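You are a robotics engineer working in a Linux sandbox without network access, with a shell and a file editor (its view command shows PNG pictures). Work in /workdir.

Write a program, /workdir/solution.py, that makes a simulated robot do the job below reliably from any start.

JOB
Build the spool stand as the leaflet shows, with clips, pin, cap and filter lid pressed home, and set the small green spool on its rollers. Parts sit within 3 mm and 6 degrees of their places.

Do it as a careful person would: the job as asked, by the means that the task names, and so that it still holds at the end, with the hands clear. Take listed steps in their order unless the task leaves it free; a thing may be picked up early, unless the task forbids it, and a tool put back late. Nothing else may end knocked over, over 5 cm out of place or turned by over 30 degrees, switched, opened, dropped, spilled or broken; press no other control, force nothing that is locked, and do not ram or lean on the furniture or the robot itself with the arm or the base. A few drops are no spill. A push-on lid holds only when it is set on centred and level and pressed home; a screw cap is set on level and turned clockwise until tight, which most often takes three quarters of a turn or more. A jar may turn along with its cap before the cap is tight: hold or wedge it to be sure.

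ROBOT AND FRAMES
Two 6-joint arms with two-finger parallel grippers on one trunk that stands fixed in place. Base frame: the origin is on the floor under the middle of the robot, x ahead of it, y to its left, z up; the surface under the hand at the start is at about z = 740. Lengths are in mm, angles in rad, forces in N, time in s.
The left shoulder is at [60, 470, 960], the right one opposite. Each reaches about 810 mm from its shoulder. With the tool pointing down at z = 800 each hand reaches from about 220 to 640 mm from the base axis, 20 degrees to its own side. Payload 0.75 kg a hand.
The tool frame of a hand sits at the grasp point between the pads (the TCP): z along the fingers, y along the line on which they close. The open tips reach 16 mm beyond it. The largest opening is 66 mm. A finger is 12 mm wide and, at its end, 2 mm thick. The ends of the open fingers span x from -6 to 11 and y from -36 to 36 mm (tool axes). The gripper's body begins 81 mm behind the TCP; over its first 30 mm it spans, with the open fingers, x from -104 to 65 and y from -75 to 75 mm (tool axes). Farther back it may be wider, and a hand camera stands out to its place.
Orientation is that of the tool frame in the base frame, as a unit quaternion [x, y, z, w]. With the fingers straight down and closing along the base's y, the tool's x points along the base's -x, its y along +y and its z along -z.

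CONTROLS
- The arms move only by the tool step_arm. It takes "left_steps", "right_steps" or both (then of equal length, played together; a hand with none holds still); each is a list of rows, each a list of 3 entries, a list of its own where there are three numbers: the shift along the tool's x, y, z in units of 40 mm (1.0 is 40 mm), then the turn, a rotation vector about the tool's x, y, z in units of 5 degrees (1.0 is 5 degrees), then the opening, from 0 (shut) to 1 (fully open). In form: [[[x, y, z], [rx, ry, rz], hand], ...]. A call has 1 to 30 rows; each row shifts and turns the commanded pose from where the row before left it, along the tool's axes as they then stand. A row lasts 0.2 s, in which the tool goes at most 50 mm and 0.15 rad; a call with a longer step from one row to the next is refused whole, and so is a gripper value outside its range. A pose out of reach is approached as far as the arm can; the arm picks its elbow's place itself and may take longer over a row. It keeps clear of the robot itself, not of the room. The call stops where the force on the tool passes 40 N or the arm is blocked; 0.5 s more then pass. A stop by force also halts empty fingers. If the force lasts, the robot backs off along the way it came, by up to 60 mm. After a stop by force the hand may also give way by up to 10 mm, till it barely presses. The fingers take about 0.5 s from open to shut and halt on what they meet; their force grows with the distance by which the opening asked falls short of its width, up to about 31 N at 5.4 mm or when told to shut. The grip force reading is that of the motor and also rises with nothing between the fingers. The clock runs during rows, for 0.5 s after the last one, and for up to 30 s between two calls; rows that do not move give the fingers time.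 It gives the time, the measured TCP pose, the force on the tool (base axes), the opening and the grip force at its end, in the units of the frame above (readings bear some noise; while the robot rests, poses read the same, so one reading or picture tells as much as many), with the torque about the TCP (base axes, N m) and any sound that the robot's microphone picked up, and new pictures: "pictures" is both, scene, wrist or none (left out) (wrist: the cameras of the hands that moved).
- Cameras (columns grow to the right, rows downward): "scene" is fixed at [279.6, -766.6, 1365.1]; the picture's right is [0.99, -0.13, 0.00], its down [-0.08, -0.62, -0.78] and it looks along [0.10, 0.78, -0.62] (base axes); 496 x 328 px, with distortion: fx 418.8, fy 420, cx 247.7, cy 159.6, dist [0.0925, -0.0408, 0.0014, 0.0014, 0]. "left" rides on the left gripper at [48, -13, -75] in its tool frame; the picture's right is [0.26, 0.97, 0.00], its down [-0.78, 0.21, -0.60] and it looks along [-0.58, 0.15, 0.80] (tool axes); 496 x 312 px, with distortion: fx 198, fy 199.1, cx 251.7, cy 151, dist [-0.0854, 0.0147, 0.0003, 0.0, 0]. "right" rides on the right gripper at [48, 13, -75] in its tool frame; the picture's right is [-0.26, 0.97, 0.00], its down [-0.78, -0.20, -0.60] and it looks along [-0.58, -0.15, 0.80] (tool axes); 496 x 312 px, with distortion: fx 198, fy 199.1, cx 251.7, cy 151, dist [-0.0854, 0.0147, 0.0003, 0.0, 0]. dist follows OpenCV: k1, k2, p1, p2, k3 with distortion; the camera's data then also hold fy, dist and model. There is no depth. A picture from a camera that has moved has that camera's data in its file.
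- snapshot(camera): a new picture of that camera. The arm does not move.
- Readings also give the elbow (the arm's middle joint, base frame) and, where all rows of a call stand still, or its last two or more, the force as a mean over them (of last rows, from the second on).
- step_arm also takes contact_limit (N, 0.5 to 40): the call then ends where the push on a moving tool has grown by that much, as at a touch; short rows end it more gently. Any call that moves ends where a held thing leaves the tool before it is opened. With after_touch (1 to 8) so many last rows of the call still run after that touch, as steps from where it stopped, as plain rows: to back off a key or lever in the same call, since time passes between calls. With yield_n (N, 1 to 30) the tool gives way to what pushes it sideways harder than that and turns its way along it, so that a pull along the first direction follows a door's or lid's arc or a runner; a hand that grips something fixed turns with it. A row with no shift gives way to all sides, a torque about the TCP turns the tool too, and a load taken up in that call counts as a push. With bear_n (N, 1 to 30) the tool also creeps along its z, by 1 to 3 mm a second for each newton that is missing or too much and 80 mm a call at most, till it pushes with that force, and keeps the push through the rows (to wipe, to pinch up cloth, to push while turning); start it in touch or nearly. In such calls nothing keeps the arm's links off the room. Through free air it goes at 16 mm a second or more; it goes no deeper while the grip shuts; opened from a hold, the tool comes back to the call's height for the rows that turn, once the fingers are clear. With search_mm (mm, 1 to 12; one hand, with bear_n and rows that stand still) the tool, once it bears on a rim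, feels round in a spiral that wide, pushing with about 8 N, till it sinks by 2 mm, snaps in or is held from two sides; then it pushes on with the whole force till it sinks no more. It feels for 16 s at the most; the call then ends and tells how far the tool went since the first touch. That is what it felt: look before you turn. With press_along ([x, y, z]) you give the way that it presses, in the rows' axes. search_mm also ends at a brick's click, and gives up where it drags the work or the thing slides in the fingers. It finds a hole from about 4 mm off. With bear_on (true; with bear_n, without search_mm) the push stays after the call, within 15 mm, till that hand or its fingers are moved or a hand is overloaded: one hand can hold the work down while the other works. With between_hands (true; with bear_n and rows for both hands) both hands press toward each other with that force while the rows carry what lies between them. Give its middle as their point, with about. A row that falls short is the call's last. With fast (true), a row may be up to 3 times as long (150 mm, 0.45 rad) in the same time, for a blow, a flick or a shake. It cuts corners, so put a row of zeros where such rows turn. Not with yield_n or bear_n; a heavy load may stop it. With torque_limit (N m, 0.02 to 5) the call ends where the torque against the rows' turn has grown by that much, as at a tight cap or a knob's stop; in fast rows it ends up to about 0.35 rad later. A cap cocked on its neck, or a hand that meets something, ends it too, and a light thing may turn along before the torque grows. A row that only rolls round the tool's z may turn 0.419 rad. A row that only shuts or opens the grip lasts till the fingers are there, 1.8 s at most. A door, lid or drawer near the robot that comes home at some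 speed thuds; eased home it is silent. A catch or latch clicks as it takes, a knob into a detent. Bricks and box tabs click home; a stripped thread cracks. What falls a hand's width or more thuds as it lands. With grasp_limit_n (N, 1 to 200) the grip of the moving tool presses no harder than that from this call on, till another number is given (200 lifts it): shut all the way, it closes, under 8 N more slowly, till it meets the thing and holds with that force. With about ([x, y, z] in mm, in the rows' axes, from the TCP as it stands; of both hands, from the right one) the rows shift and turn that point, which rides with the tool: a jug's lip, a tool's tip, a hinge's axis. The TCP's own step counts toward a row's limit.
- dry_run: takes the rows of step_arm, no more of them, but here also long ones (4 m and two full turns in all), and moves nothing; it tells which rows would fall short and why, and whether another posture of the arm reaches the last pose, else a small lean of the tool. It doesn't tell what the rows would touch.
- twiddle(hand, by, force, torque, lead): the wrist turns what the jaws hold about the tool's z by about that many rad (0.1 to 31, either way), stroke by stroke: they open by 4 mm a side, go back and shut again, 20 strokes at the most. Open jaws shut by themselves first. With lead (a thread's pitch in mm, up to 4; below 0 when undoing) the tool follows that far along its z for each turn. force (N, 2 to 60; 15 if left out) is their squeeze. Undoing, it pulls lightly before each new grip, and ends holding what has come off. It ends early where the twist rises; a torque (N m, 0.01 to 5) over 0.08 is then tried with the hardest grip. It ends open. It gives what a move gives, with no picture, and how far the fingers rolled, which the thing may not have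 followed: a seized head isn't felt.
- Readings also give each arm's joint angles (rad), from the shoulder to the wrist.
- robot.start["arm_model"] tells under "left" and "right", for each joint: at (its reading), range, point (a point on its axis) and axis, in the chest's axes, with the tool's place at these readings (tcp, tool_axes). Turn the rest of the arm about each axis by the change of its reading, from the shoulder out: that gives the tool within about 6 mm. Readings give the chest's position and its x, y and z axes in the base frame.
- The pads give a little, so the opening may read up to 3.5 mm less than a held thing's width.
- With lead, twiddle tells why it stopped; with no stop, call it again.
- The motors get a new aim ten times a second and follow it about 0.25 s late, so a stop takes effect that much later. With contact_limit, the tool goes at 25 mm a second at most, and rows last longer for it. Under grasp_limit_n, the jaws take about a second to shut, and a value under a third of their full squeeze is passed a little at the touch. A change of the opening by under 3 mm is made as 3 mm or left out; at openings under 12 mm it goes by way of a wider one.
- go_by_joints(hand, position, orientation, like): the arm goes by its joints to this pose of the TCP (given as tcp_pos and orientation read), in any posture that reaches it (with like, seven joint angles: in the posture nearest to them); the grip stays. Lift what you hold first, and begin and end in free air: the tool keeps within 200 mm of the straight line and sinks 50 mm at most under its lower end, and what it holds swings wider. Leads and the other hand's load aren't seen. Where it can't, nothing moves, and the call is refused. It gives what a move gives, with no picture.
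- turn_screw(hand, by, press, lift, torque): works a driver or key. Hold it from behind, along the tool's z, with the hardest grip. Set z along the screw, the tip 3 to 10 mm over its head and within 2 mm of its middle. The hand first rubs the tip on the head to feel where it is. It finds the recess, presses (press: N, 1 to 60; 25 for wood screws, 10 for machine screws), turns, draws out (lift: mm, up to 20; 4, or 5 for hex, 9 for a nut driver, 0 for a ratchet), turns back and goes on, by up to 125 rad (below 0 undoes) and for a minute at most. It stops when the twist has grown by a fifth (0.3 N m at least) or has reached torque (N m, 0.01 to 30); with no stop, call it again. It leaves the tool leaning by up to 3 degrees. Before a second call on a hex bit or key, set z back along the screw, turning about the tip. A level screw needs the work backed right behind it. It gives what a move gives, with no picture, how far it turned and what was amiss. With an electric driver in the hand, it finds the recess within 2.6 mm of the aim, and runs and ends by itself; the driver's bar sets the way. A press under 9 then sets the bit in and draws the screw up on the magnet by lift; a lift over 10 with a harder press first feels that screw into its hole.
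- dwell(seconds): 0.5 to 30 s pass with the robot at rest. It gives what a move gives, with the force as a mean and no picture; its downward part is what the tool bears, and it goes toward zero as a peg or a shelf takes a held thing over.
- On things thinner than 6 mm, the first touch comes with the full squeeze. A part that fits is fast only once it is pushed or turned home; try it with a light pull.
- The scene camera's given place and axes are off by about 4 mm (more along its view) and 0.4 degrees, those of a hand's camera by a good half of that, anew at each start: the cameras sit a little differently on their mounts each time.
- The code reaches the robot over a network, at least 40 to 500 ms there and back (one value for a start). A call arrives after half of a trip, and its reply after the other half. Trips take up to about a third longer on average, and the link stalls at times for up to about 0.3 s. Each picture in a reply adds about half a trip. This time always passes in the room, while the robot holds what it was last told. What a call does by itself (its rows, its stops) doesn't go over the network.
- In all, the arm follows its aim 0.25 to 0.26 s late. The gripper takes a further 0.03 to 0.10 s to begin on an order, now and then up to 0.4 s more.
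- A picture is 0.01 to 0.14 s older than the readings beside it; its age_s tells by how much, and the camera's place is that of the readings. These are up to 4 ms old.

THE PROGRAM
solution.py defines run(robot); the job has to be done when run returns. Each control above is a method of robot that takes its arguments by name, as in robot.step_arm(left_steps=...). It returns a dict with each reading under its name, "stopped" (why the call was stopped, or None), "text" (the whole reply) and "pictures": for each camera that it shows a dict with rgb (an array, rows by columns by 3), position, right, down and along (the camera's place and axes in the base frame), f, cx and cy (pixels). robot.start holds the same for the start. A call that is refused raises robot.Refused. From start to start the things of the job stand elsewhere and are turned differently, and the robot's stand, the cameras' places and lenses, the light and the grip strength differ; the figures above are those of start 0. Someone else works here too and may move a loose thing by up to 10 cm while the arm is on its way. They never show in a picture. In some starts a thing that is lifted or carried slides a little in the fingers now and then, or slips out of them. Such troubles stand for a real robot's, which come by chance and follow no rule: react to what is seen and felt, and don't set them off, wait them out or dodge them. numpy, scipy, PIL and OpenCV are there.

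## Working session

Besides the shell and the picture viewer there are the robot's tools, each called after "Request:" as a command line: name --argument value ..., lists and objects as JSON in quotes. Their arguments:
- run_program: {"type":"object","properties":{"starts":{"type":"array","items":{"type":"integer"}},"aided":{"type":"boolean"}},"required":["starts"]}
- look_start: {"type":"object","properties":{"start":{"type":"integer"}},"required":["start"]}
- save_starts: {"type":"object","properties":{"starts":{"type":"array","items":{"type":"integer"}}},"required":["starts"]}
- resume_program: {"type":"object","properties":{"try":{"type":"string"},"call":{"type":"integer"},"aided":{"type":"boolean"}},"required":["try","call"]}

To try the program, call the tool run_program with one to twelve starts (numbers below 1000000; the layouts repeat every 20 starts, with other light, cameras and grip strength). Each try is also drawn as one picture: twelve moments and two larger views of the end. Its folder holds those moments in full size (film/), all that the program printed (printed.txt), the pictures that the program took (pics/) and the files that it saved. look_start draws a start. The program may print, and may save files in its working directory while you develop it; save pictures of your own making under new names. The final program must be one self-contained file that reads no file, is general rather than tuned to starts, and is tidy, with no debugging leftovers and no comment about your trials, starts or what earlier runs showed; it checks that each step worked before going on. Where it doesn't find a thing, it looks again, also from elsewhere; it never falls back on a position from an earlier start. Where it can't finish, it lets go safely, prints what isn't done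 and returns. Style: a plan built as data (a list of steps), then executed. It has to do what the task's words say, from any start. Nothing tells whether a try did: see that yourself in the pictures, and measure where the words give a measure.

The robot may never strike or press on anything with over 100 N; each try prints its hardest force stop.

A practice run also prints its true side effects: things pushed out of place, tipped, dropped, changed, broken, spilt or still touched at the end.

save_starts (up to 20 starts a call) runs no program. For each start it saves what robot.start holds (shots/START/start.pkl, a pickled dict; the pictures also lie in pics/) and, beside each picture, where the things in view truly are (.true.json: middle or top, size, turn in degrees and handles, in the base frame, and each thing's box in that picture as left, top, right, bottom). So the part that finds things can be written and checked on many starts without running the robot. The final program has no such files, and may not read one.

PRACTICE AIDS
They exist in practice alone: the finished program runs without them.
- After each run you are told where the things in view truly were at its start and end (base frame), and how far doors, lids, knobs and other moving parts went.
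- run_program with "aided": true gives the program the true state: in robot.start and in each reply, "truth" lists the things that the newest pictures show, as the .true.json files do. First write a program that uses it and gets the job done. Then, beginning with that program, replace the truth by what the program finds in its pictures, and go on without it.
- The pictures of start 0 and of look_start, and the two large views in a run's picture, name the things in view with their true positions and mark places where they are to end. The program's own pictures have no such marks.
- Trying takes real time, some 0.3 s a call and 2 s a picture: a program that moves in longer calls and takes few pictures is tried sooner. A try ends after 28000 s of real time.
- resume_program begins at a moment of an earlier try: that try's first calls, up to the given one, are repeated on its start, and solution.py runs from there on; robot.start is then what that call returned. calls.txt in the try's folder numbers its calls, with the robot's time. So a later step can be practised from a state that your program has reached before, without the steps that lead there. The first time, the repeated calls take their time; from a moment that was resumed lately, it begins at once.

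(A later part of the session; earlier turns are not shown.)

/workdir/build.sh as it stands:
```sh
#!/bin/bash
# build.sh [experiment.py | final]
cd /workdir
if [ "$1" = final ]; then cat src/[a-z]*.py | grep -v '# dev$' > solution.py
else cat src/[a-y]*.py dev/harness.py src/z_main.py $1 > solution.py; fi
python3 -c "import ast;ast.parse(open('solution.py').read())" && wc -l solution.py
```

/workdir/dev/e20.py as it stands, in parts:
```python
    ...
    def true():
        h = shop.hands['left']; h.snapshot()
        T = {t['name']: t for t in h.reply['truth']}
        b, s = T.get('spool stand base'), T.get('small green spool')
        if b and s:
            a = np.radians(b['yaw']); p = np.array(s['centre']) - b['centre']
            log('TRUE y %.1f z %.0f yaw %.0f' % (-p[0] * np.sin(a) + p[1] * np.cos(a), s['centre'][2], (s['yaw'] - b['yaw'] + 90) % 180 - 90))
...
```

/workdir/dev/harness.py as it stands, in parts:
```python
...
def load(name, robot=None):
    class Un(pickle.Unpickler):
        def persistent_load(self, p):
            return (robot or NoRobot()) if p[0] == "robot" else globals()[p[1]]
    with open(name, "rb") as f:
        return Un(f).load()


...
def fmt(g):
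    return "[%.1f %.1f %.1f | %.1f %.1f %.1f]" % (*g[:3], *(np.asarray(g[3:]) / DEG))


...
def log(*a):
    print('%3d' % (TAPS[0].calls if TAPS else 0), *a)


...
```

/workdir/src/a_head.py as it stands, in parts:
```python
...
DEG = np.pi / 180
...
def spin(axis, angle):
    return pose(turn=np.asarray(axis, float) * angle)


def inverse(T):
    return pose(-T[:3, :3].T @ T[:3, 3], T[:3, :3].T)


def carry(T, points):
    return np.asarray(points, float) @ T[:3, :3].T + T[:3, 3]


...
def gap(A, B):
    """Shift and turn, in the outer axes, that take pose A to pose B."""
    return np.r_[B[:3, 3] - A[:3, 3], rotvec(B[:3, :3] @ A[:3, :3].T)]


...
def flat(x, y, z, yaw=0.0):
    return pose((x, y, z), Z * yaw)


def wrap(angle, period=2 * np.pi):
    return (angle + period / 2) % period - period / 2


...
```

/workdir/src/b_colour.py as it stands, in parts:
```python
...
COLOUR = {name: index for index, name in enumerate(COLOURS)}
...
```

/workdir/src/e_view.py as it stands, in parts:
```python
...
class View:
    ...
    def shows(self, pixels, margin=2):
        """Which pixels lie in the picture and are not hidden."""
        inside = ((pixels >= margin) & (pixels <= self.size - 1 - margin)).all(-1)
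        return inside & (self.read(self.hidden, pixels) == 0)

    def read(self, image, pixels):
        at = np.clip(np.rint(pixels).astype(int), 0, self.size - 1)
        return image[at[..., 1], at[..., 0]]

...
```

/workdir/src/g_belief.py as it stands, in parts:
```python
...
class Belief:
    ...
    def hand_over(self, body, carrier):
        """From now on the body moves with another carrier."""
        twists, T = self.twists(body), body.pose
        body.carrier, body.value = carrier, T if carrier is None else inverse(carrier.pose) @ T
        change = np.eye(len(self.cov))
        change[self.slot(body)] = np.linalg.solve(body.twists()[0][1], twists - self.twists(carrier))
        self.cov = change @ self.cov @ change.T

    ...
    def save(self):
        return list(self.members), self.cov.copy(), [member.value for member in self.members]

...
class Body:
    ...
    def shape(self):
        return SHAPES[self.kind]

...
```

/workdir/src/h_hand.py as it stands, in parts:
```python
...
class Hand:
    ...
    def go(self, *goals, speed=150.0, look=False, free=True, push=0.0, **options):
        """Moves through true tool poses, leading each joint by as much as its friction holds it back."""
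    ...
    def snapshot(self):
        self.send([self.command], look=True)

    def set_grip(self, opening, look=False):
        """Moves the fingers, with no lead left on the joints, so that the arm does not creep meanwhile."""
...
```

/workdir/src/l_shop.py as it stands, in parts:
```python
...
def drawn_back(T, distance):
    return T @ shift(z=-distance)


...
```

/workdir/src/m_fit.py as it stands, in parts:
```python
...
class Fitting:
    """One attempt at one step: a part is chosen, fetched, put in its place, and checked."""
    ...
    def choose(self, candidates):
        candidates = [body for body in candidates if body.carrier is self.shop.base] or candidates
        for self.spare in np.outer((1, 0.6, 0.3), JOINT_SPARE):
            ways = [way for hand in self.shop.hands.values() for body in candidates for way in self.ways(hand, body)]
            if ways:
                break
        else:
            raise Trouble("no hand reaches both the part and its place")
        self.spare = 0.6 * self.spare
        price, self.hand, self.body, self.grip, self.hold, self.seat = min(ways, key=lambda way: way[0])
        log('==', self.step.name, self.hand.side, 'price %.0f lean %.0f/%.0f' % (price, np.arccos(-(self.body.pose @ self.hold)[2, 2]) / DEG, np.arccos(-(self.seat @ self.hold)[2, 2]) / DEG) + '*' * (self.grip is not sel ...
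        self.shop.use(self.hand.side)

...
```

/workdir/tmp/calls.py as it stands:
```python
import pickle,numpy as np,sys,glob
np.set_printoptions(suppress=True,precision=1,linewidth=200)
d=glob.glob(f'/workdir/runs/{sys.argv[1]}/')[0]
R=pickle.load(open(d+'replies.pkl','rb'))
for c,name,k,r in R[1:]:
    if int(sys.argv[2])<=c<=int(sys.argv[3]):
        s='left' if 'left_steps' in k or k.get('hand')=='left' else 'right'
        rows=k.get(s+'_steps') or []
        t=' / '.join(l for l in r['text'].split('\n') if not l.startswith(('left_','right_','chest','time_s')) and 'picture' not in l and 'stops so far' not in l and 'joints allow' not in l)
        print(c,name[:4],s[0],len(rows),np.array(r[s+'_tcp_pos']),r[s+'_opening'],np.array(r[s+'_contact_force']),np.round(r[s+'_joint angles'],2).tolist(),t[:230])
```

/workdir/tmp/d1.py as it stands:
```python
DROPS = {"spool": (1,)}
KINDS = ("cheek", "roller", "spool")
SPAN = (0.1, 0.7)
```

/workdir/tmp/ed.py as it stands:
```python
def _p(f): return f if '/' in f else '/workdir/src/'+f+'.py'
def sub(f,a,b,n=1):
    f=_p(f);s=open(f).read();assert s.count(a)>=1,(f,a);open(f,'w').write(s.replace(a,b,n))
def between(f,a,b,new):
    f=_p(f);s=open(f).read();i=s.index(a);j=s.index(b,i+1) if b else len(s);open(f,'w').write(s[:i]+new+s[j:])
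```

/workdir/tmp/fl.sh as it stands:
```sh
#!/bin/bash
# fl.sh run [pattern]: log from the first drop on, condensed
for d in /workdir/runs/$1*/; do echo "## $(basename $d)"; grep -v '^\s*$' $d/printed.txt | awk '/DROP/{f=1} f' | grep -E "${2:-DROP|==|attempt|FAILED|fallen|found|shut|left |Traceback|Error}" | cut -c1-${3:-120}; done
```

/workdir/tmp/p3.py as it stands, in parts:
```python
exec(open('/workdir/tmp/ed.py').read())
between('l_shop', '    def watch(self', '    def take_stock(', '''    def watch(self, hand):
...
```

View /workdir/tmp/o.png

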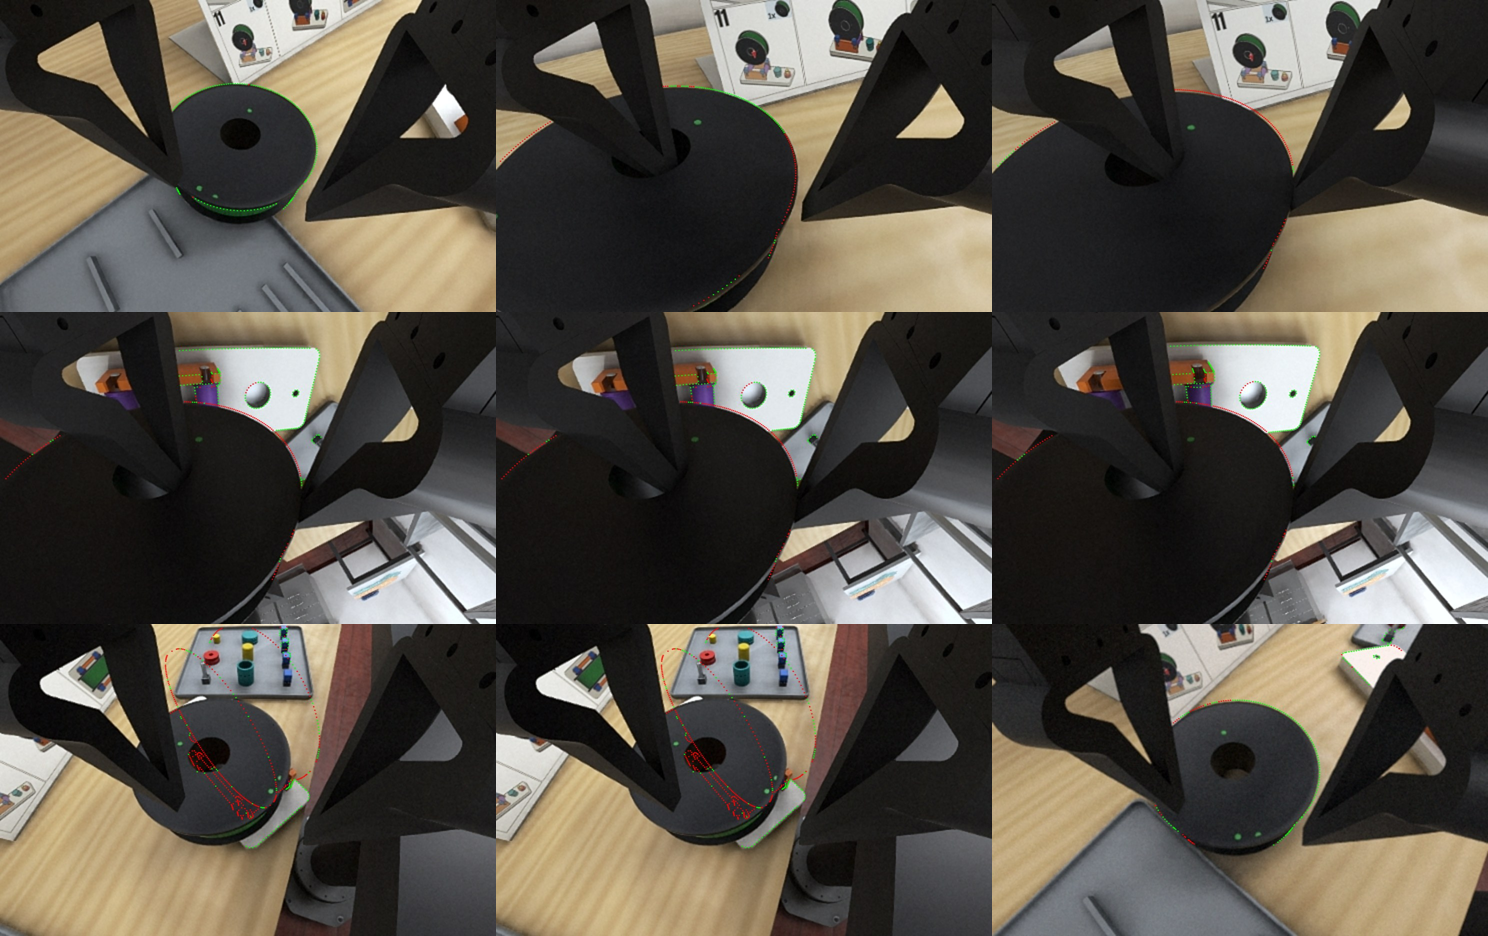

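```bash
cd /workdir && python3 tmp/calls.py runs/042_start401 117 124 | cut -c1-220; ls runs/042_start401/pics | tail -12 | tr '\n' ' '; ls runs/042_start401/film | tr '\n' ' '; cat src/e_view.py | sed -n 1,222p
```

```text
141_left.json 141_left.png 143_left.json 143_left.png 144_left.json 144_left.png 152_left.json 152_left.png 153_left.json 153_left.png 154_left.json 154_left.png 00_0s.png 01_21s.png 02_44s.png 03_69s.png 04_89s.png 05_110s.png 06_128s.png 07_156s.png 08_186s.png 09_220s.png 10_262s.png 11_295s.png # ---------------------------------------------------------------- pictures


class View:
    """One hand camera's picture, balanced so that the table has its known colour."""

    def __init__(self, picture, cast_colour=None):
        rgb = np.ascontiguousarray(picture["rgb"][..., :3], np.float32) / 255
        wood = wood_colour(rgb)
        self.cast_colour = next(c for c in (cast_colour, wood, COLOURS["wood"]) if c is not None)
        rgb = rgb * np.float32(np.divide(COLOURS["wood"], self.cast_colour))
        if wood is not None:
            rgb *= np.sum(self.cast_colour) / wood.sum()
        self.labels, self.light = name_colours(rgb), rgb ** GAMMA
        self.size = np.array(rgb.shape[1::-1])
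        self.focal = np.array([picture["f"], picture.get("fy", picture["f"])], float)
        self.centre = np.array([picture["cx"], picture["cy"]], float)
        self.dist = np.array(picture.get("dist", np.zeros(5)), float)
        axes = np.c_[picture["right"], picture["down"], picture["along"]]
        self.reported = pose(picture["position"], Rotation.from_matrix(axes).as_matrix())
        self.hidden = np.zeros(rgb.shape[:2], np.uint8)

    def bend(self, xy):
        k1, k2, p1, p2, k3 = self.dist
        x, y = xy[..., 0], xy[..., 1]
        r = x * x + y * y
        radial = 1 + r * (k1 + r * (k2 + r * k3))
        return np.stack([x * radial + 2 * p1 * x * y + p2 * (r + 2 * x * x),
                         y * radial + 2 * p2 * x * y + p1 * (r + 2 * y * y)], -1)

    def project(self, points):
        """Pixels of points given in the camera's frame."""
        xy = np.clip(points[..., :2] / np.maximum(points[..., 2:], 1e-3), -3, 3)
        return self.bend(xy) * self.focal + self.centre

    def rays(self, pixels):
        """Unit rays through pixels, in the camera's frame."""
        goal = (np.asarray(pixels, float) - self.centre) / self.focal
        xy = goal.copy()
        for _ in range(8):
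            xy += goal - self.bend(xy)
        return unit(np.concatenate([xy, np.ones_like(xy[..., :1])], -1))

    def hide(self, triangles, margin):
        """Marks the pixels that these triangles (camera's frame) cover."""
        sides = np.roll(triangles, -1, 1) - triangles
        outlines = triangles[:, :, None] + sides[:, :, None] * np.linspace(0, 1, 6, False)[:, None]
        for outline in np.rint(self.project(outlines.reshape(len(triangles), -1, 3))).astype(np.int32):
            cv2.fillPoly(self.hidden, [outline], 1)
            cv2.polylines(self.hidden, [outline], True, 1, 2 * margin + 1)

    def shows(self, pixels, margin=2):
        """Which pixels lie in the picture and are not hidden."""
        inside = ((pixels >= margin) & (pixels <= self.size - 1 - margin)).all(-1)
        return inside & (self.read(self.hidden, pixels) == 0)

    def read(self, image, pixels):
        at = np.clip(np.rint(pixels).astype(int), 0, self.size - 1)
        return image[at[..., 1], at[..., 0]]

    def sample(self, pixels):
        grid = np.asarray(pixels, np.float32).reshape(len(pixels), -1, 2)
        found = cv2.remap(self.light, grid, None, cv2.INTER_CUBIC, borderMode=cv2.BORDER_REPLICATE)
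        return found.reshape(pixels.shape[:-1] + (3,))


@dataclass
class Edges:
    """Model points that should lie on edges in a picture, and how those edges should look."""
    points: np.ndarray
    normals: np.ndarray
    outward: np.ndarray
    filters: np.ndarray = None
    signed: np.ndarray = None
    found: np.ndarray = None
    strength: np.ndarray = None

    def search(self, view, T, reach):
        """Looks up to reach pixels to either side of each model point for its edge in the picture."""
        pixels = view.project(carry(T, self.points))
        steps = np.arange(-reach - 1.5, reach + 1.6, 0.5)
        lines = pixels[:, None] + steps[:, None] * self.normals[:, None]
        aside = self.normals[:, None, ::-1] * (1, -1)
        colours = sum(view.sample(lines + k * aside) for k in (-1, 0, 1)) / 3
        profile = (colours * self.filters[:, None]).sum(-1)
        slope = (profile[:, 4:] - profile[:, :-4]) + (profile[:, 3:-1] - profile[:, 1:-3])
        slope = np.where(self.signed[:, None], slope, np.abs(slope)) * view.shows(lines[:, 2:-2])
        steps, middle = steps[3:-3], slope[:, 1:-1]
        grain = 0.004 + 0.05 * np.linalg.norm(colours[:, 3:-3], axis=-1)
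        clear = np.clip(middle / grain - 1, 0, None) * (middle >= slope[:, :-2]) * (middle > slope[:, 2:])
        best = (np.sqrt(clear) * np.exp(-0.5 * (steps / (0.9 * reach)) ** 2)).argmax(1)
        rows = np.arange(len(best))
        low, top, high = slope[rows, best], slope[rows, best + 1], slope[rows, best + 2]
        offset = steps[best] + 0.25 * (high - low) / np.maximum(2 * top - low - high, 1e-6)
        self.strength = np.minimum(clear[rows, best] / 2.5, 1)
        self.found = pixels + np.clip(offset, -reach - 1, reach + 1)[:, None] * self.normals

    def misses(self, view, T):
        """How far each found edge lies from its model point (pixels), and the slope of that by a twist of T."""
        seen = carry(T, self.points)
        pixels = view.project(seen)
        slopes = np.stack([((view.project(seen + 0.01 * a) - pixels) * self.normals).sum(1) * 100
                           for a in (X, Y, Z)], 1)
        return ((self.found - pixels) * self.normals).sum(1), np.c_[slopes, np.cross(seen, slopes)]

    def agreement(self, view, T):
        """The share of the model's edges that the picture bears out."""
        return np.mean((np.abs(self.misses(view, T)[0]) < 1.0) & (self.strength > 0.1))


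def visible_edges(view, placed, index, spacing=2.5):
    """The edges of placed[index] that the camera sees, given everything else that is placed."""
    shape, T = placed[index]
    step = max(0.7, spacing * np.linalg.norm(carry(T, shape.middle)) / view.focal[0])
    outlines = [solid.outline(inverse(T)[:3, 3], step) for solid in shape.solids if solid.edges != "none"]
    points, tangents = (np.vstack(part) for part in zip(*outlines))
    seen = carry(T, points)
    pixels = view.project(seen)
    way = view.project(seen + 0.1 * tangents @ T[:3, :3].T) - pixels
    normals = unit(way[:, ::-1] * (1, -1))
    keep = (seen[:, 2] > 10) & (np.linalg.norm(way, axis=1) * seen[:, 2] > 0.03 * view.focal[0])
    keep &= view.shows(pixels + 2 * normals) & view.shows(pixels - 2 * normals)
    points, pixels, normals, reach = points[keep], pixels[keep], normals[keep], np.linalg.norm(seen[keep], axis=1)
    probes = pixels + np.array([-0.1, 0.1, -1.6, 1.6])[:, None, None] * normals
    depth, facing, owner, colour = (found.reshape((4, len(points)) + found.shape[1:])
                                    for found in cast(placed, view.rays(probes.reshape(-1, 2))))
    slack = 1.0 + 0.012 * reach
    own = (owner[:2] == index) & (np.abs(depth[:2] - reach) < slack)
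    keep = own.any(0) & (depth[:2].min(0) > reach - slack) & (colour[:2] == colour[2:]).all(0)
    backdrop = view.read(view.labels, pixels + np.array([-5, 5])[:, None, None] * normals) == COLOUR["wood"]
    colour = np.where((owner[:2] < 0) & (backdrop | (shape.colour == "white")), COLOUR["wood"], colour[:2])
    before, after = PALETTE[colour] ** GAMMA
    contrast, brighter = unit(after) - unit(before), (after - before).sum(1)
    tinted = np.linalg.norm(contrast, axis=1) > 0.2
    crease = (facing[0] * facing[1]).sum(1) < 0.6
    keep &= (colour[0] != colour[1]) | ((crease | ~own.all(0)) & (colour[0] != COLOUR["black"]))
    keep &= tinted | (((facing[:2] * facing[2:]).sum(-1) > 0.5) | (owner[:2] != index)).all(0)
    on_black = (colour == COLOUR["black"]).any(0)
    tinted &= ~on_black
    if shape.colour == "steel":
        keep &= ~((colour == COLOUR["black"]) & (owner[:2] != index)).any(0)
    sign = np.where(on_black | (np.abs(brighter) > 1.0), np.sign(brighter), 0)
    if shape.colour == "white":
        own &= facing[:2] @ T[:3, 2] > 0.9
        keep &= own.any(0) & ((owner == index) | (owner < 0)).all(0)
        sign = np.where(own[1], 1, -1)
    filters = np.where(tinted[:, None], unit(contrast), unit(before + after) * np.where(sign < 0, -1, 1)[:, None])
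    if shape.colour == "steel":
        on_white = (colour == COLOUR["white"]).any(0)
        filters[on_white], sign[on_white] = 0.5 * filters[on_white], 0
    outward = own[0].astype(float) - own[1]
    return Edges(*(part[keep] for part in (points, normals, outward, filters, tinted | (sign != 0))))


@dataclass
class Patch:
    """How well a shape covers its likeness in a picture once shifted, and how far its edges may then still be off."""
    overlap: float = 0.0
    area: float = 0.0
    share: float = 0.0
    pixel: np.ndarray = None
    point: np.ndarray = None
    reach: float = 4.0

    def __bool__(self):
        return self.pixel is not None


def match_outline(view, placed, index, radius):
    """Slides the edges of placed[index] by up to radius pixels onto edges in the picture."""
    edges = visible_edges(view, placed, index, 1.5)
    if len(edges.points) < 12:
        return Patch()
    pixels, steps = view.project(carry(placed[index][1], edges.points)), np.arange(-int(radius), int(radius) + 1)
    shifts = np.stack(np.meshgrid(steps, steps), -1).reshape(-1, 2)
    before, after = (view.sample(pixels + shifts[:, None] + k * edges.normals) for k in both(0.7))
    slope = ((after - before) * edges.filters).sum(-1) / (0.004 + 0.025 * np.linalg.norm(before + after, axis=-1))
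    worth = (np.tanh(np.where(edges.signed, slope, np.abs(slope)) / 4) * view.shows(pixels + shifts[:, None])).mean(1)
    best = (worth - 0.08 * (shifts ** 2).sum(1) / radius ** 2).argmax()
    middle = edges.points.mean(0)
    return Patch(worth[best], np.prod(np.ptp(pixels, axis=0)), 1.0,
                 view.project(carry(placed[index][1], middle)) + shifts[best], middle, 2.5)


def match_patch(view, placed, index, radius):
    """Slides the silhouette of placed[index] by up to radius pixels onto the pixels of its colour."""
    shape, T = placed[index]
    if shape.colour == "steel":
        return match_outline(view, placed, index, min(radius, 24))
    corners = view.project(carry(T, shape.corners))
    rim = 3 + 0.05 * min(np.ptp(corners, axis=0).max(), 150)
    low, high = np.maximum(corners.min(0) - rim, -20), np.minimum(corners.max(0) + rim, view.size + 20)
    if (high - low < 4).any() or carry(T, shape.middle)[2] < 20:
        return Patch()
    stride = max(1, int(np.sqrt(np.prod(high - low) / 1500)))
    pad, low = int(radius / stride) + 1, np.rint(low)
    columns, rows = ((high - low) / stride).astype(int) + 1
    wide = low + stride * np.stack(np.meshgrid(np.arange(-pad, columns + pad), np.arange(-pad, rows + pad)), -1)
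    pixels = wide[pad:-pad, pad:-pad].reshape(-1, 2)
    rays = view.rays(pixels)
    depth, facing, owner, colour = cast(placed, rays)
    alike = colour == COLOUR[shape.colour]
    own = alike & (owner == index)
    if shape.colour == "white":
        own &= np.abs(carry(inverse(T), rays * np.where(own, depth, 0)[:, None])[:, 2]) < 0.5
    if own.sum() < 6:
        return Patch()
    inner = np.float32(own).reshape(rows, columns)
    ring = cv2.dilate(inner, np.ones((2 * int(rim / stride) + 3,) * 2)) * ~alike.reshape(rows, columns)
    shown, right = view.shows(wide, 0), view.read(view.labels, wide) == COLOUR[shape.colour]
    hits, lacks, strays = (cv2.matchTemplate(np.float32(image), np.float32(mask), cv2.TM_CCORR) for image, mask in (
        (shown & right, inner), (shown & ~right, inner), (shown & right, ring)))
    shifts = stride * np.stack(np.meshgrid(*[np.arange(-pad, pad + 1)] * 2), -1)
    worth = hits - lacks - strays - 0.1 * np.sqrt(own.sum()) * np.linalg.norm(shifts, axis=-1) / stride
    best = np.unravel_index(worth.argmax(), worth.shape)
    middle = np.flatnonzero(own)[np.linalg.norm(pixels[own] - pixels[own].mean(0), axis=1).argmin()]
    seen = hits[best] + lacks[best]
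    return Patch(hits[best] / max(seen + strays[best], 1), seen * stride ** 2, seen / own.sum(),
                 pixels[middle] + shifts[best], carry(inverse(T), rays[middle] * depth[middle]),
                 4 + 0.16 * stride * np.sqrt(abs(seen)))

Traceback (most recent call last):
  File "/workdir/tmp/calls.py", line 3, in <module>
    d=glob.glob(f'/workdir/runs/{sys.argv[1]}/')[0]
      ~~~~~~~~~~~~~~~~~~~~~~~~~~~~~~~~~~~~~~~~~~^^^
IndexError: list index out of range
```

```bash
cd /workdir && python3 tmp/calls.py 042_start401 118 124 | cut -c1-220; python3 - <<'EOF'
import glob
from PIL import Image
fs=sorted(glob.glob('runs/042_start401/pics/*left.png'))[-6:]
w,h=496,312
W=Image.new('RGB',(w*3,h*2))
for i,f in enumerate(fs[1:]+['runs/042_start401/film/10_262s.png']): W.paste(Image.open(f).resize((w,h)),(w*(i%3),h*(i//3)))
W.save('tmp/o.png'); print(fs)
EOF
```

```text
118 step l 3 [381.9  60.7 906.4] 50.9 [-8.   5.4  1.4] [0.51, 0.79, 0.0, 1.54, 1.55, 1.49, 0.35] 
119 step l 2 [382.1  60.5 898.5] 50.9 [-8.1  4.9  1.7] [0.51, 0.81, 0.0, 1.54, 1.56, 1.49, 0.34] 
120 step l 3 [382.2  60.3 890.5] 50.9 [-6.2  3.4  0.9] [0.51, 0.83, 0.0, 1.54, 1.56, 1.48, 0.32] 
121 step l 2 [382.4  60.2 890.1] 50.9 [ 2.1  0.3 -4.6] [0.51, 0.83, 0.0, 1.54, 1.56, 1.48, 0.31] 
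122 step l 3 [383.5  59.6 891.4] 64.1 [ 1.   0.3 -3.3] [0.51, 0.83, 0.0, 1.54, 1.57, 1.48, 0.32] 
123 step l 4 [399.2  96.8 896.3] 64.3 [  8.6  -5.3 -10.1] [0.43, 0.81, 0.0, 1.56, 1.51, 1.54, 0.32] 
124 step l 19 [239.2  76.1 913.3] 63.8 [ 0.3 -1.3  4.6] [1.07, 0.46, 0.0, 1.43, 0.17, 1.46, 0.68] 
['runs/042_start401/pics/141_left.png', 'runs/042_start401/pics/143_left.png', 'runs/042_start401/pics/144_left.png', 'runs/042_start401/pics/152_left.png', 'runs/042_start401/pics/153_left.png', 'runs/042_start401/pics/154_left.png']
```

View /workdir/tmp/o.png

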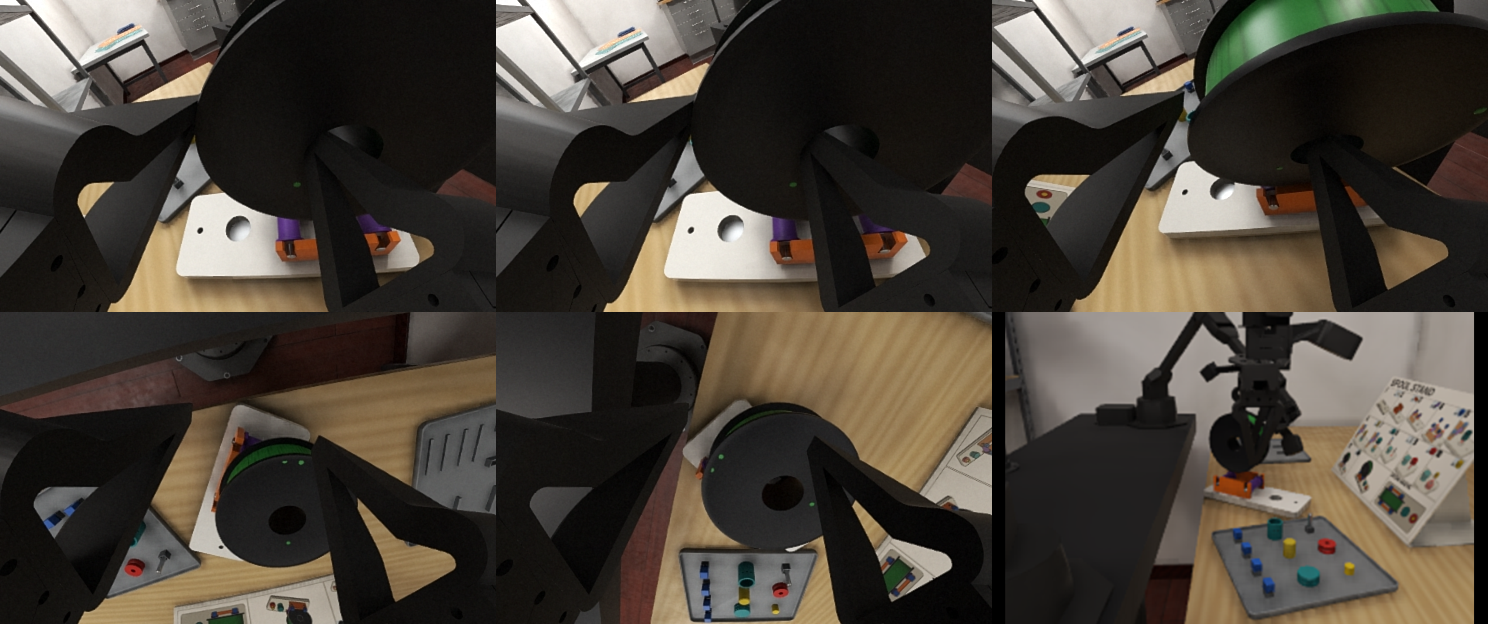

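```bash
cd /workdir && cat > tmp/p1.py <<'EOF'
exec(open('tmp/ed.py').read())
sub('e_view', '''    alike = colour == COLOUR[shape.colour]
''', '''    shares = np.bincount(colour[owner == index], minlength=len(COLOUR))
    hue = COLOUR[shape.colour] if shares[COLOUR[shape.colour]] >= 0.12 * shares.sum() else shares.argmax()
    alike = colour == hue
''')
sub('e_view', 'view.read(view.labels, wide) == COLOUR[shape.colour]', 'view.read(view.labels, wide) == hue')
sub('e_view', 'onto the pixels of its colour."""', 'onto the pixels of the colour that it shows."""')
EOF
python3 tmp/p1.py; cat src/b_colour.py | sed -n 1,33p; cat dev_vis.py; python3 - <<'EOF'
import json,glob
f=sorted(glob.glob('/workdir/shots/0/pics/*left.true.json'))
print(f); print([t for t in json.load(open(f[0])) if 'green' in t['name']] if f else '')
EOF
```

```text
# ---------------------------------------------------------------- colours

COLOURS = {
    "black": (0.10, 0.10, 0.10), "grey": (0.48, 0.49, 0.51), "white": (0.9, 0.9, 0.9), "steel": (0.5, 0.5, 0.5),
    "wood": (0.72, 0.62, 0.45), "orange": (0.60, 0.31, 0.15), "red": (0.66, 0.20, 0.19),
    "purple": (0.29, 0.17, 0.44), "blue": (0.21, 0.37, 0.66), "teal": (0.20, 0.53, 0.56),
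    "yellow": (0.72, 0.64, 0.21), "green": (0.19, 0.46, 0.22),
}
COLOUR = {name: index for index, name in enumerate(COLOURS)}
PALETTE = np.array(list(COLOURS.values()))
DARKEST = np.array([{"wood": 0.42, "orange": 0.19, "red": 0.19}.get(name, 0.1) for name in COLOURS])
GAMMA = 2.2


def wood_colour(rgb):
    """The table's colour in a picture, or None where too little of it shows."""
    hue, saturation, value = cv2.split(cv2.cvtColor(rgb, cv2.COLOR_RGB2HSV))
    wooden = (hue > 24) & (hue < 75) & (saturation > 0.25) & (saturation < 0.62) & (value > 0.3)
    return np.median(rgb[wooden], 0) if wooden.mean() > 0.03 else None


def name_colours(rgb):
    """The index of the nearest colour for each pixel of a balanced picture."""
    smooth = cv2.GaussianBlur(rgb, (0, 0), 0.8)
    labels = (unit(smooth) @ unit(PALETTE).T).argmax(-1)
    value = smooth.max(-1)
    plain = (labels <= COLOUR["steel"]) | (value < DARKEST[labels])
    around = cv2.medianBlur(np.uint8(np.minimum(value, 0.55) * 255), 45) / 255
    dark = value < np.maximum(0.25, 0.75 * around)
    shade = np.select([dark, value < 0.66], [COLOUR["black"], COLOUR["grey"]], COLOUR["white"])
    return np.where(plain, shade, labels).astype(np.uint8)


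import glob,pickle,sys,time,json
for f in sorted(glob.glob('/workdir/src/[a-y]*.py'))+['/workdir/dev/harness.py']: exec(compile(open(f).read(),f,'exec'))
from tools_montage import montage
np.set_printoptions(suppress=True,precision=2,linewidth=170)
NAMES={'spool stand base':'base','side cheek':'cheek','spool roller':'roller','filter pot':'pot','filter wad':'wad','guide pulley':'pulley','small green spool':'spool','axle clip':'clip','filter lid':'lid','pulley pin':'holder','pin cap':'cap'}
def start_truth(i):
    T={}
    for c in ['scene','left','right']:
        for t in json.load(open(f'/workdir/shots/{i%20}/pics/000_{c}.true.json'))['things']:
            if t['name'] in NAMES: T[(t['name'],tuple(t['centre']))]=(NAMES[t['name']],flat(*t['centre'][:2],{"base":760,"roller":758,"spool":814}.get(NAMES[t['name']],744),t['yaw']*DEG))
    return list(T.values())
def error_of(b,truth):
    c=[T for k,T in truth if k==b.kind]
    if not c: return np.full(4,np.nan)
    T=min(c,key=lambda T:np.linalg.norm(T[:3,3]-b.position))
    return np.r_[b.position-T[:3,3],wrap(heading(b.pose)-heading(T),SYMMETRY.get(b.kind,1e-3)*DEG)/DEG]
['/workdir/shots/0/pics/000_left.true.json']Traceback (most recent call last):
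  File "<stdin>", line 3, in <module>
TypeError: string indices must be integers, not 'str'
```

```bash
cd /workdir && cat dev/harness.py
```

```text
# ================================================================ DEV HARNESS
import io, pickle, time, traceback, os
np.set_printoptions(suppress=True, precision=1, linewidth=170)


TAPS = []
REPLIES = []


class Tap:
    def __init__(self, robot, calls=0):
        self._robot, self.calls, self.pics, self.last = robot, calls, 0, robot.start
        TAPS[:] = [self]

    def __getattr__(self, name):
        f = getattr(self._robot, name)
        if name not in ("step_arm", "dwell", "go_by_joints", "snapshot", "dry_run", "twiddle"):
            return f

        def call(*a, **k):
            self.calls += 1
            r = f(*a, **k)
            self.last = r
            REPLIES.append((self.calls, name, k, r))
            self.pics += len(r.get("pictures") or {})
            return r
        return call


class Pk(pickle.Pickler):
    def persistent_id(self, o):
        if isinstance(o, Tap) or type(o).__name__ == 'NoRobot':
            return ("robot", "")
        if isinstance(o, type) and globals().get(o.__name__) is o and o.__module__ == __name__:
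            return ("cls", o.__name__)
        return None


class NoRobot:
    calls = 0


def dump(obj, name):
    with open(name, "wb") as f:
        Pk(f, 4).dump(obj)


def load(name, robot=None):
    class Un(pickle.Unpickler):
        def persistent_load(self, p):
            return (robot or NoRobot()) if p[0] == "robot" else globals()[p[1]]
    with open(name, "rb") as f:
        return Un(f).load()


def _view_state(v):
    d = dict(v.__dict__)
    d["light"] = np.float16(d["light"])
    return d


def _view_restore(v, d):
    v.__dict__.update(d)
    v.light = np.float32(v.light)


View.__getstate__, View.__setstate__ = _view_state, _view_restore
Hand.__getstate__ = lambda h: {**h.__dict__, "reply": {k: v for k, v in h.reply.items() if k != "pictures"}}


def draw(hand, sightings, scale=2, hidden=True):
    v = hand.view
    im = (np.clip(v.light, 0, 1) ** (1 / 2.4) * 255).astype(np.uint8)[..., ::-1].copy()
    im = cv2.resize(im, None, fx=scale, fy=scale, interpolation=cv2.INTER_CUBIC)
    for b, e in sightings:
        T = inverse(hand.camera.pose) @ b.pose
        px = v.project(carry(T, e.points))
        good = (np.abs(e.misses(v, T)[0]) < 1) & (e.strength > 0.1) if e.strength is not None else np.ones(len(px), bool)
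        for p, g in zip(px, good):
            cv2.circle(im, tuple(int(a) for a in np.rint(((p + 0.5) * scale - 0.5) * 8)), 6, (0, 255, 0) if g else (0, 0, 255), -1, cv2.LINE_AA, 3)
    return im[::-1, ::-1].copy()


def overlay(sight, hand, scale=2, bodies=None):
    out = []
    sight.mask_fingers(hand)
    for b in (sight.bodies if bodies is None else bodies):
        placed = sight.placed(hand, b)
        if carry(placed[0][1], b.shape.middle)[2] > 10:
            e = visible_edges(hand.view, placed, 0)
            if len(e.points) > 1:
                e.search(hand.view, placed[0][1], 2)
                out.append((b, e))
    return draw(hand, out, scale)


def shot(shop, hand, tag, state=False):
    if hand.view is None:
        return
    name = "v%04d_%s" % (hand.robot.calls, tag)
    cv2.imwrite(name + ".jpg", overlay(shop.sight, hand), [cv2.IMWRITE_JPEG_QUALITY, 88])
    if state:
        shots, shop.ground.shots = shop.ground.shots, []
        dump(shop, name + ".pkl")
        shop.ground.shots = shots


def fmt(g):
    return "[%.1f %.1f %.1f | %.1f %.1f %.1f]" % (*g[:3], *(np.asarray(g[3:]) / DEG))


def raw(hand, tag):
    cv2.imwrite("r%04d_%s.png" % (hand.robot.calls, tag), hand.reply["pictures"][hand.side]["rgb"][::-1, ::-1, 2::-1])


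def resume(robot, path):
    robot = Tap(robot, int(''.join(c for c in os.path.basename(path) if c.isdigit())[:4]))
    return robot, load('/workdir/runs/' + path, robot)


def notes(hand):
    return ' / '.join(l for l in hand.reply['text'].split('\n') if not l.startswith(('left_', 'right_', 'chest', 'time_s')) and 'joints allow' not in l and 'picture' not in l and 'stops so far' not in l)


LOG = []
_send = Hand.send


def _logged_send(self, commands, look=False, **options):
    ok = _send(self, commands, look, **options)
    r = self.reply
    LOG.append(dict(call=self.robot.calls, side=self.side, command=self.command, reading=self.reading, force=self.force, pose=self.pose,
                    torque=np.array(r[self.side + "_torque"]), notes=notes(self), options=options, t=r["time_s"], ok=ok, last=commands[-1]))
    return ok


Hand.send = _logged_send


def save_log():
    pickle.dump(LOG, open('log.pkl', 'wb'))
    pickle.dump([TAPS[0]._robot.start] + REPLIES, open('replies.pkl', 'wb'))


def log(*a):
    print('%3d' % (TAPS[0].calls if TAPS else 0), *a)


def finish(shop):
    save_log()
    for side in ('right', 'left'):
        pass
    print('.' + '\n' * 2500)
```

```bash
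cd /workdir && cat >> dev/drop.py <<'EOF'
def true_rel(hand, name):
    T = {t['name']: t for t in hand.reply.get('truth') or []}
    if name in T and 'spool stand base' in T:
        b, t = T['spool stand base'], T[name]
        return np.r_[carry(inverse(flat(*b['centre'], b['yaw'] * DEG)), t['centre']), t['tilt'], wrap(t['yaw'] - b['yaw'], 180)]
    return T.get(name, {}).get('centre')
_let_go = Fitting.let_go
def let_go(self, carrier):
    if carrier is None or self.grip in self.part.grips or self.part.kind != 'spool':
        return _let_go(self, carrier)
    hand = self.hand
    hand.snapshot(); log('fallen: held', true_rel(hand, 'small green spool'))
    self.belief.hand_over(self.body, carrier)
    hand.go(hand.pose, free=False)
    hand.set_grip(max(self.grip.width + min(self.grip.room, 12), hand.grip), look=True)
    log('fallen: open', true_rel(hand, 'small green spool'))
    T = hand.pose
    for d in (10, 20, 45):
        hand.go(drawn_back(T, d), speed=80, look=True, free=False)
        log('fallen: back', d, true_rel(hand, 'small green spool'), fmt(gap(drawn_back(T, d), hand.pose)))
Fitting.let_go = let_go
EOF
./build.sh "dev/drop.py tmp/d1.py"
```

```text
2398 solution.py
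```

Request:
run_program --starts '[400,401,403]' --aided true

```text
start 400: the program ran to its end; ended at 348 s after 141 calls; force stops 0; side effects: none; picture: runs/043_start400/film.png
truly, at the start (base frame, mm): spool stand base middle [432.0, 56.0, 750.0], turned 91.0 degrees; side cheek middle [369.0, 394.0, 770.0], turned -84.0 degrees; spool roller middle [399.0, 308.0, 758.0], turned -84.0 degrees; side cheek middle [429.0, 400.0, 770.0], turned -84.0 degrees; spool roller middle [405.0, 253.0, 758.0], turned -84.0 degrees; filter pot middle [434.0, -185.0, 761.0], turned -75.0 degrees; filter wad middle [452.0, -253.0, 759.0], turned -75.0 degrees; guide pulley middle [524.0, -234.0, 751.0], turned -75.0 degrees; small green spool middle [519.0, 357.0, 814.0], turned -84.0 degrees; axle clip middle [360.0, -199.0, 756.0], turned -75.0 degrees; axle clip middle [374.0, -252.0, 756.0], turned -75.0 degrees; axle clip middle [388.0, -305.0, 756.0], turned -75.0 degrees; axle clip middle [402.0, -358.0, 756.0], turned -75.0 degrees; filter lid middle [471.0, -325.0, 752.0], turned -75.0 degrees; pulley pin middle [507.0, -166.0, 764.0], turned -75.0 degrees; pin cap middle [543.0, -306.0, 751.0], turned -75.0 degrees
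truly, at the end (base frame, mm): spool stand base middle [417.0, -15.0, 750.0], turned -26.0 degrees; side cheek middle [359.0, -25.0, 772.0], turned -26.0 degrees; spool roller middle [339.0, 22.0, 780.0], turned -26.0 degrees; spool roller middle [408.0, -12.0, 780.0], turned 154.0 degrees; filter pot middle [434.0, -185.0, 761.0], turned -75.0 degrees; guide pulley middle [524.0, -234.0, 751.0], turned -75.0 degrees; small green spool middle [375.0, 7.0, 851.0], turned -26.0 degrees; axle clip middle [360.0, -199.0, 756.0], turned -75.0 degrees; axle clip middle [374.0, -252.0, 756.0], turned -75.0 degrees; axle clip middle [388.0, -305.0, 756.0], turned -75.0 degrees; axle clip middle [402.0, -358.0, 756.0], turned -75.0 degrees; filter lid middle [471.0, -325.0, 752.0], turned -75.0 degrees; pin cap middle [543.0, -306.0, 751.0], turned -75.0 degrees; spool stand parts tray middle [460.0, 349.0, 746.0], turned -84.0 degrees; spool stand fittings tray middle [459.0, -261.0, 748.0], turned -75.0 degrees

start 401: the program ran to its end; ended at 321 s after 144 calls; force stops 0; side effects: none; picture: runs/043_start401/film.png
truly, at the start (base frame, mm): spool stand base middle [476.0, 100.0, 750.0], turned -74.0 degrees; side cheek middle [331.0, 474.0, 770.0], turned -85.0 degrees; spool roller middle [359.0, 387.0, 758.0], turned -85.0 degrees; side cheek middle [391.0, 479.0, 770.0], turned -85.0 degrees; spool roller middle [364.0, 332.0, 758.0], turned -85.0 degrees; filter pot middle [389.0, -148.0, 761.0], turned -75.0 degrees; filter wad middle [407.0, -215.0, 759.0], turned -75.0 degrees; guide pulley middle [480.0, -195.0, 751.0], turned -75.0 degrees; small green spool middle [481.0, 434.0, 814.0], turned -85.0 degrees; axle clip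 middle [315.0, -163.0, 756.0], turned -75.0 degrees; axle clip middle [330.0, -216.0, 756.0], turned -75.0 degrees; axle clip middle [344.0, -269.0, 756.0], turned -75.0 degrees; axle clip middle [359.0, -322.0, 756.0], turned -75.0 degrees; filter lid middle [427.0, -287.0, 752.0], turned -75.0 degrees; pulley pin middle [461.0, -128.0, 764.0], turned -75.0 degrees; pin cap middle [500.0, -267.0, 751.0], turned -75.0 degrees
truly, at the end (base frame, mm): spool stand base middle [367.0, 25.0, 750.0], turned -30.0 degrees; side cheek middle [309.0, 20.0, 772.0], turned -30.0 degrees; spool roller middle [293.0, 68.0, 780.0], turned -30.0 degrees; side cheek middle [344.0, 79.0, 772.0], turned 150.0 degrees; spool roller middle [360.0, 30.0, 780.0], turned 150.0 degrees; filter pot middle [389.0, -148.0, 761.0], turned -75.0 degrees; filter wad middle [407.0, -215.0, 759.0], turned -75.0 degrees; guide pulley middle [480.0, -195.0, 751.0], turned -75.0 degrees; small green spool middle [327.0, 50.0, 851.0], turned -28.0 degrees; axle clip middle [315.0, -163.0, 756.0], turned -75.0 degrees; axle clip middle [330.0, -216.0, 756.0], turned -75.0 degrees; axle clip middle [344.0, -269.0, 756.0], turned -75.0 degrees; axle clip middle [359.0, -322.0, 756.0], turned -75.0 degrees; filter lid middle [427.0, -287.0, 752.0], turned -75.0 degrees; pulley pin middle [461.0, -128.0, 764.0], turned -75.0 degrees; pin cap middle [500.0, -267.0, 751.0], turned -75.0 degrees

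start 403: the program ran to its end; ended at 385 s after 176 calls; force stops 0; side effects: none; picture: runs/043_start403/film.png
truly, at the start (base frame, mm): spool stand base middle [486.0, 37.0, 750.0], turned 67.0 degrees; side cheek middle [345.0, 430.0, 770.0], turned -87.0 degrees; spool roller middle [369.0, 342.0, 758.0], turned -87.0 degrees; side cheek middle [405.0, 433.0, 770.0], turned -87.0 degrees; spool roller middle [372.0, 287.0, 758.0], turned -87.0 degrees; filter pot middle [432.0, -186.0, 761.0], turned -80.0 degrees; filter wad middle [443.0, -255.0, 759.0], turned -80.0 degrees; guide pulley middle [517.0, -242.0, 751.0], turned -80.0 degrees; small green spool middle [493.0, 383.0, 814.0], turned -87.0 degrees; axle clip middle [357.0, -193.0, 756.0], turned -80.0 degrees; axle clip middle [366.0, -247.0, 756.0], turned -80.0 degrees; axle clip middle [375.0, -302.0, 756.0], turned -80.0 degrees; axle clip middle [384.0, -356.0, 756.0], turned -80.0 degrees; filter lid middle [456.0, -329.0, 752.0], turned -80.0 degrees; pulley pin middle [506.0, -173.0, 764.0], turned -80.0 degrees; pin cap middle [530.0, -316.0, 751.0], turned -80.0 degrees
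truly, at the end (base frame, mm): spool stand base middle [407.0, -28.0, 750.0], turned -30.0 degrees; side cheek middle [350.0, -34.0, 772.0], turned -30.0 degrees; spool roller middle [333.0, 14.0, 780.0], turned -30.0 degrees; side cheek middle [384.0, 25.0, 772.0], turned 150.0 degrees; spool roller middle [399.0, -25.0, 780.0], turned 150.0 degrees; filter pot middle [434.0, -186.0, 761.0], turned -81.0 degrees; filter wad middle [445.0, -256.0, 759.0], turned -81.0 degrees; guide pulley middle [519.0, -244.0, 751.0], turned -81.0 degrees; small green spool middle [366.0, -5.0, 851.0], turned -30.0 degrees; axle clip middle [359.0, -193.0, 756.0], turned -81.0 degrees; axle clip middle [367.0, -248.0, 756.0], turned -81.0 degrees; axle clip middle [376.0, -302.0, 756.0], turned -81.0 degrees; axle clip middle [385.0, -357.0, 756.0], turned -81.0 degrees; filter lid middle [456.0, -330.0, 752.0], turned -81.0 degrees; pin cap middle [530.0, -318.0, 751.0], turned -81.0 degrees; spool stand parts tray middle [432.0, 384.0, 746.0], turned -87.0 degrees
```

```bash
cd /workdir && tmp/fl.sh 043 'DROP|==|attempt|FAILED|fallen|found sp|shut|left |load|hover|Traceback|Error'
```

```text
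## 043_start400
101 DROP row 1 of 14
spool on the rollers, attempt 1: the part is not in the fingers
120 found spool [513.7 361.3 816. ] 1.00 0.95
121 == spool on the rollers left price 5 lean 5/5
122 hover True 0.98 [0.0 0.2 0.2 | 0.0 -0.0 0.0]
122 fallen spool [513.4 361.3 815.9] tilt 0 true [515.0, 355.0, 814.0] 1
126 shut 44.7 26.0 True 0.98 [-0.5 1.2 -0.3 | 0.2 0.5 0.2]
130 load 0.96 [1.4 -0.3 0.3 | 0.1 0.3 -0.3]
139 left True 0.99 [-1.3 0.7 0.0 | -0.1 0.1 0.3] 
## 043_start401
117 DROP row 8 of 15
spool on the rollers, attempt 1: the part is not in the fingers
124 found spool [468.1 129.  811.3] 0.98 0.93
125 == spool on the rollers left price 1 lean 1/0
126 hover True 1.00 [-0.4 0.3 0.2 | 0.0 0.0 0.1]
126 fallen spool [467.9 128.9 811.1] tilt 1 true [463.0, 135.0, 810.0] 92
129 shut 44.6 27.3 True 0.99 [-0.7 0.2 -1.3 | 0.6 -0.4 0.1]
133 load 0.97 [0.7 0.2 1.6 | -0.8 0.0 -0.1]
142 left True 0.98 [-1.0 0.3 0.6 | -0.2 0.1 0.1] 
## 043_start403
123 DROP row 8 of 15
spool on the rollers, attempt 1: the part is not in the fingers
128 found spool [522.6 199.8 770.7] 0.99 0.88
130 == spool on the rollers left price 55 lean 9/81*
131 hover True 0.99 [-0.4 -0.2 0.1 | 0.0 0.4 -3.9]
131 fallen spool [522.1 199.9 770.6] tilt 86 true [520.0, 195.0, 769.0] 89
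134 shut 51.1 32.8 True 0.93 [-2.0 0.0 0.3 | 0.2 0.4 0.1]
136 load 0.72 [2.0 -1.1 -0.7 | 0.2 -0.8 0.0]
144 fallen: held [-46.1  -0.1 102.  156.    6. ]
146 fallen: open [-48.4  -0.2 101.  158.    5. ]
147 fallen: back 10 [-48.    1.2 101.  159.    5. ] [-0.1 -0.2 2.5 | -0.3 0.2 -0.2]
148 fallen: back 20 [-48.5   2.  101.  159.    5. ] [-0.3 -1.9 2.0 | -0.3 0.3 0.0]
149 fallen: back 45 [-48.5   2.  101.  159.    5. ] [2.4 -0.8 4.0 | -0.5 0.3 0.3]
149 left True 0.72 [-1.6 1.5 -1.0 | 0.8 2.3 4.2] 
spool on the rollers, attempt 2: the part sits off its middle
151 == spool on the rollers right price 54 lean 81/80*
153 hover True 0.99 [0.1 -1.2 1.4 | -0.3 -1.0 0.6]
153 fallen spool [370.2   0.3 852.4] tilt 119 true [366.0, -2.0, 851.0] 159
156 shut 51.4 32.2 True 0.78 [0.2 -1.6 1.4 | 0.7 -0.2 -0.8]
160 load 0.93 [1.6 1.0 -0.8 | -0.7 0.6 0.2]
169 fallen: held [-46.6   0.8 101.  159.    0. ]
171 fallen: open [-46.6   0.8 101.  159.    0. ]
172 fallen: back 10 [-46.1  -0.1 101.  159.    0. ] [-0.6 1.9 4.8 | 0.4 -0.5 0.3]
173 fallen: back 20 [-47.   -0.6 101.  159.    0. ] [-0.6 2.6 5.9 | 0.6 -0.6 0.3]
174 fallen: back 45 [-47.   -0.6 101.  159.    0. ] [-0.0 2.3 7.3 | 1.0 -0.8 -0.0]
174 left True 0.93 [0.6 -0.6 -0.8 | 0.1 0.1 0.3] 
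```

```bash
cd /workdir && cat > tmp/p1.py <<'EOF'
exec(open('tmp/ed.py').read())
sub('m_fit', '''        for self.spare in np.outer(''', '''        for body in candidates:
            body.value = min((body.value @ spin(Y, roll * DEG) for roll in self.part.rolls), key=tilt)
        for self.spare in np.outer(''')
EOF
python3 tmp/p1.py
cat > tmp/d1.py <<'EOF'
DROPS = {"clip": (1, 3), "roller": (2,)}
KINDS = ("cheek", "roller", "clip")
SPAN = (0.1, 0.7)
EOF
./build.sh "dev/drop.py tmp/d1.py"
```

```text
2400 solution.py
```

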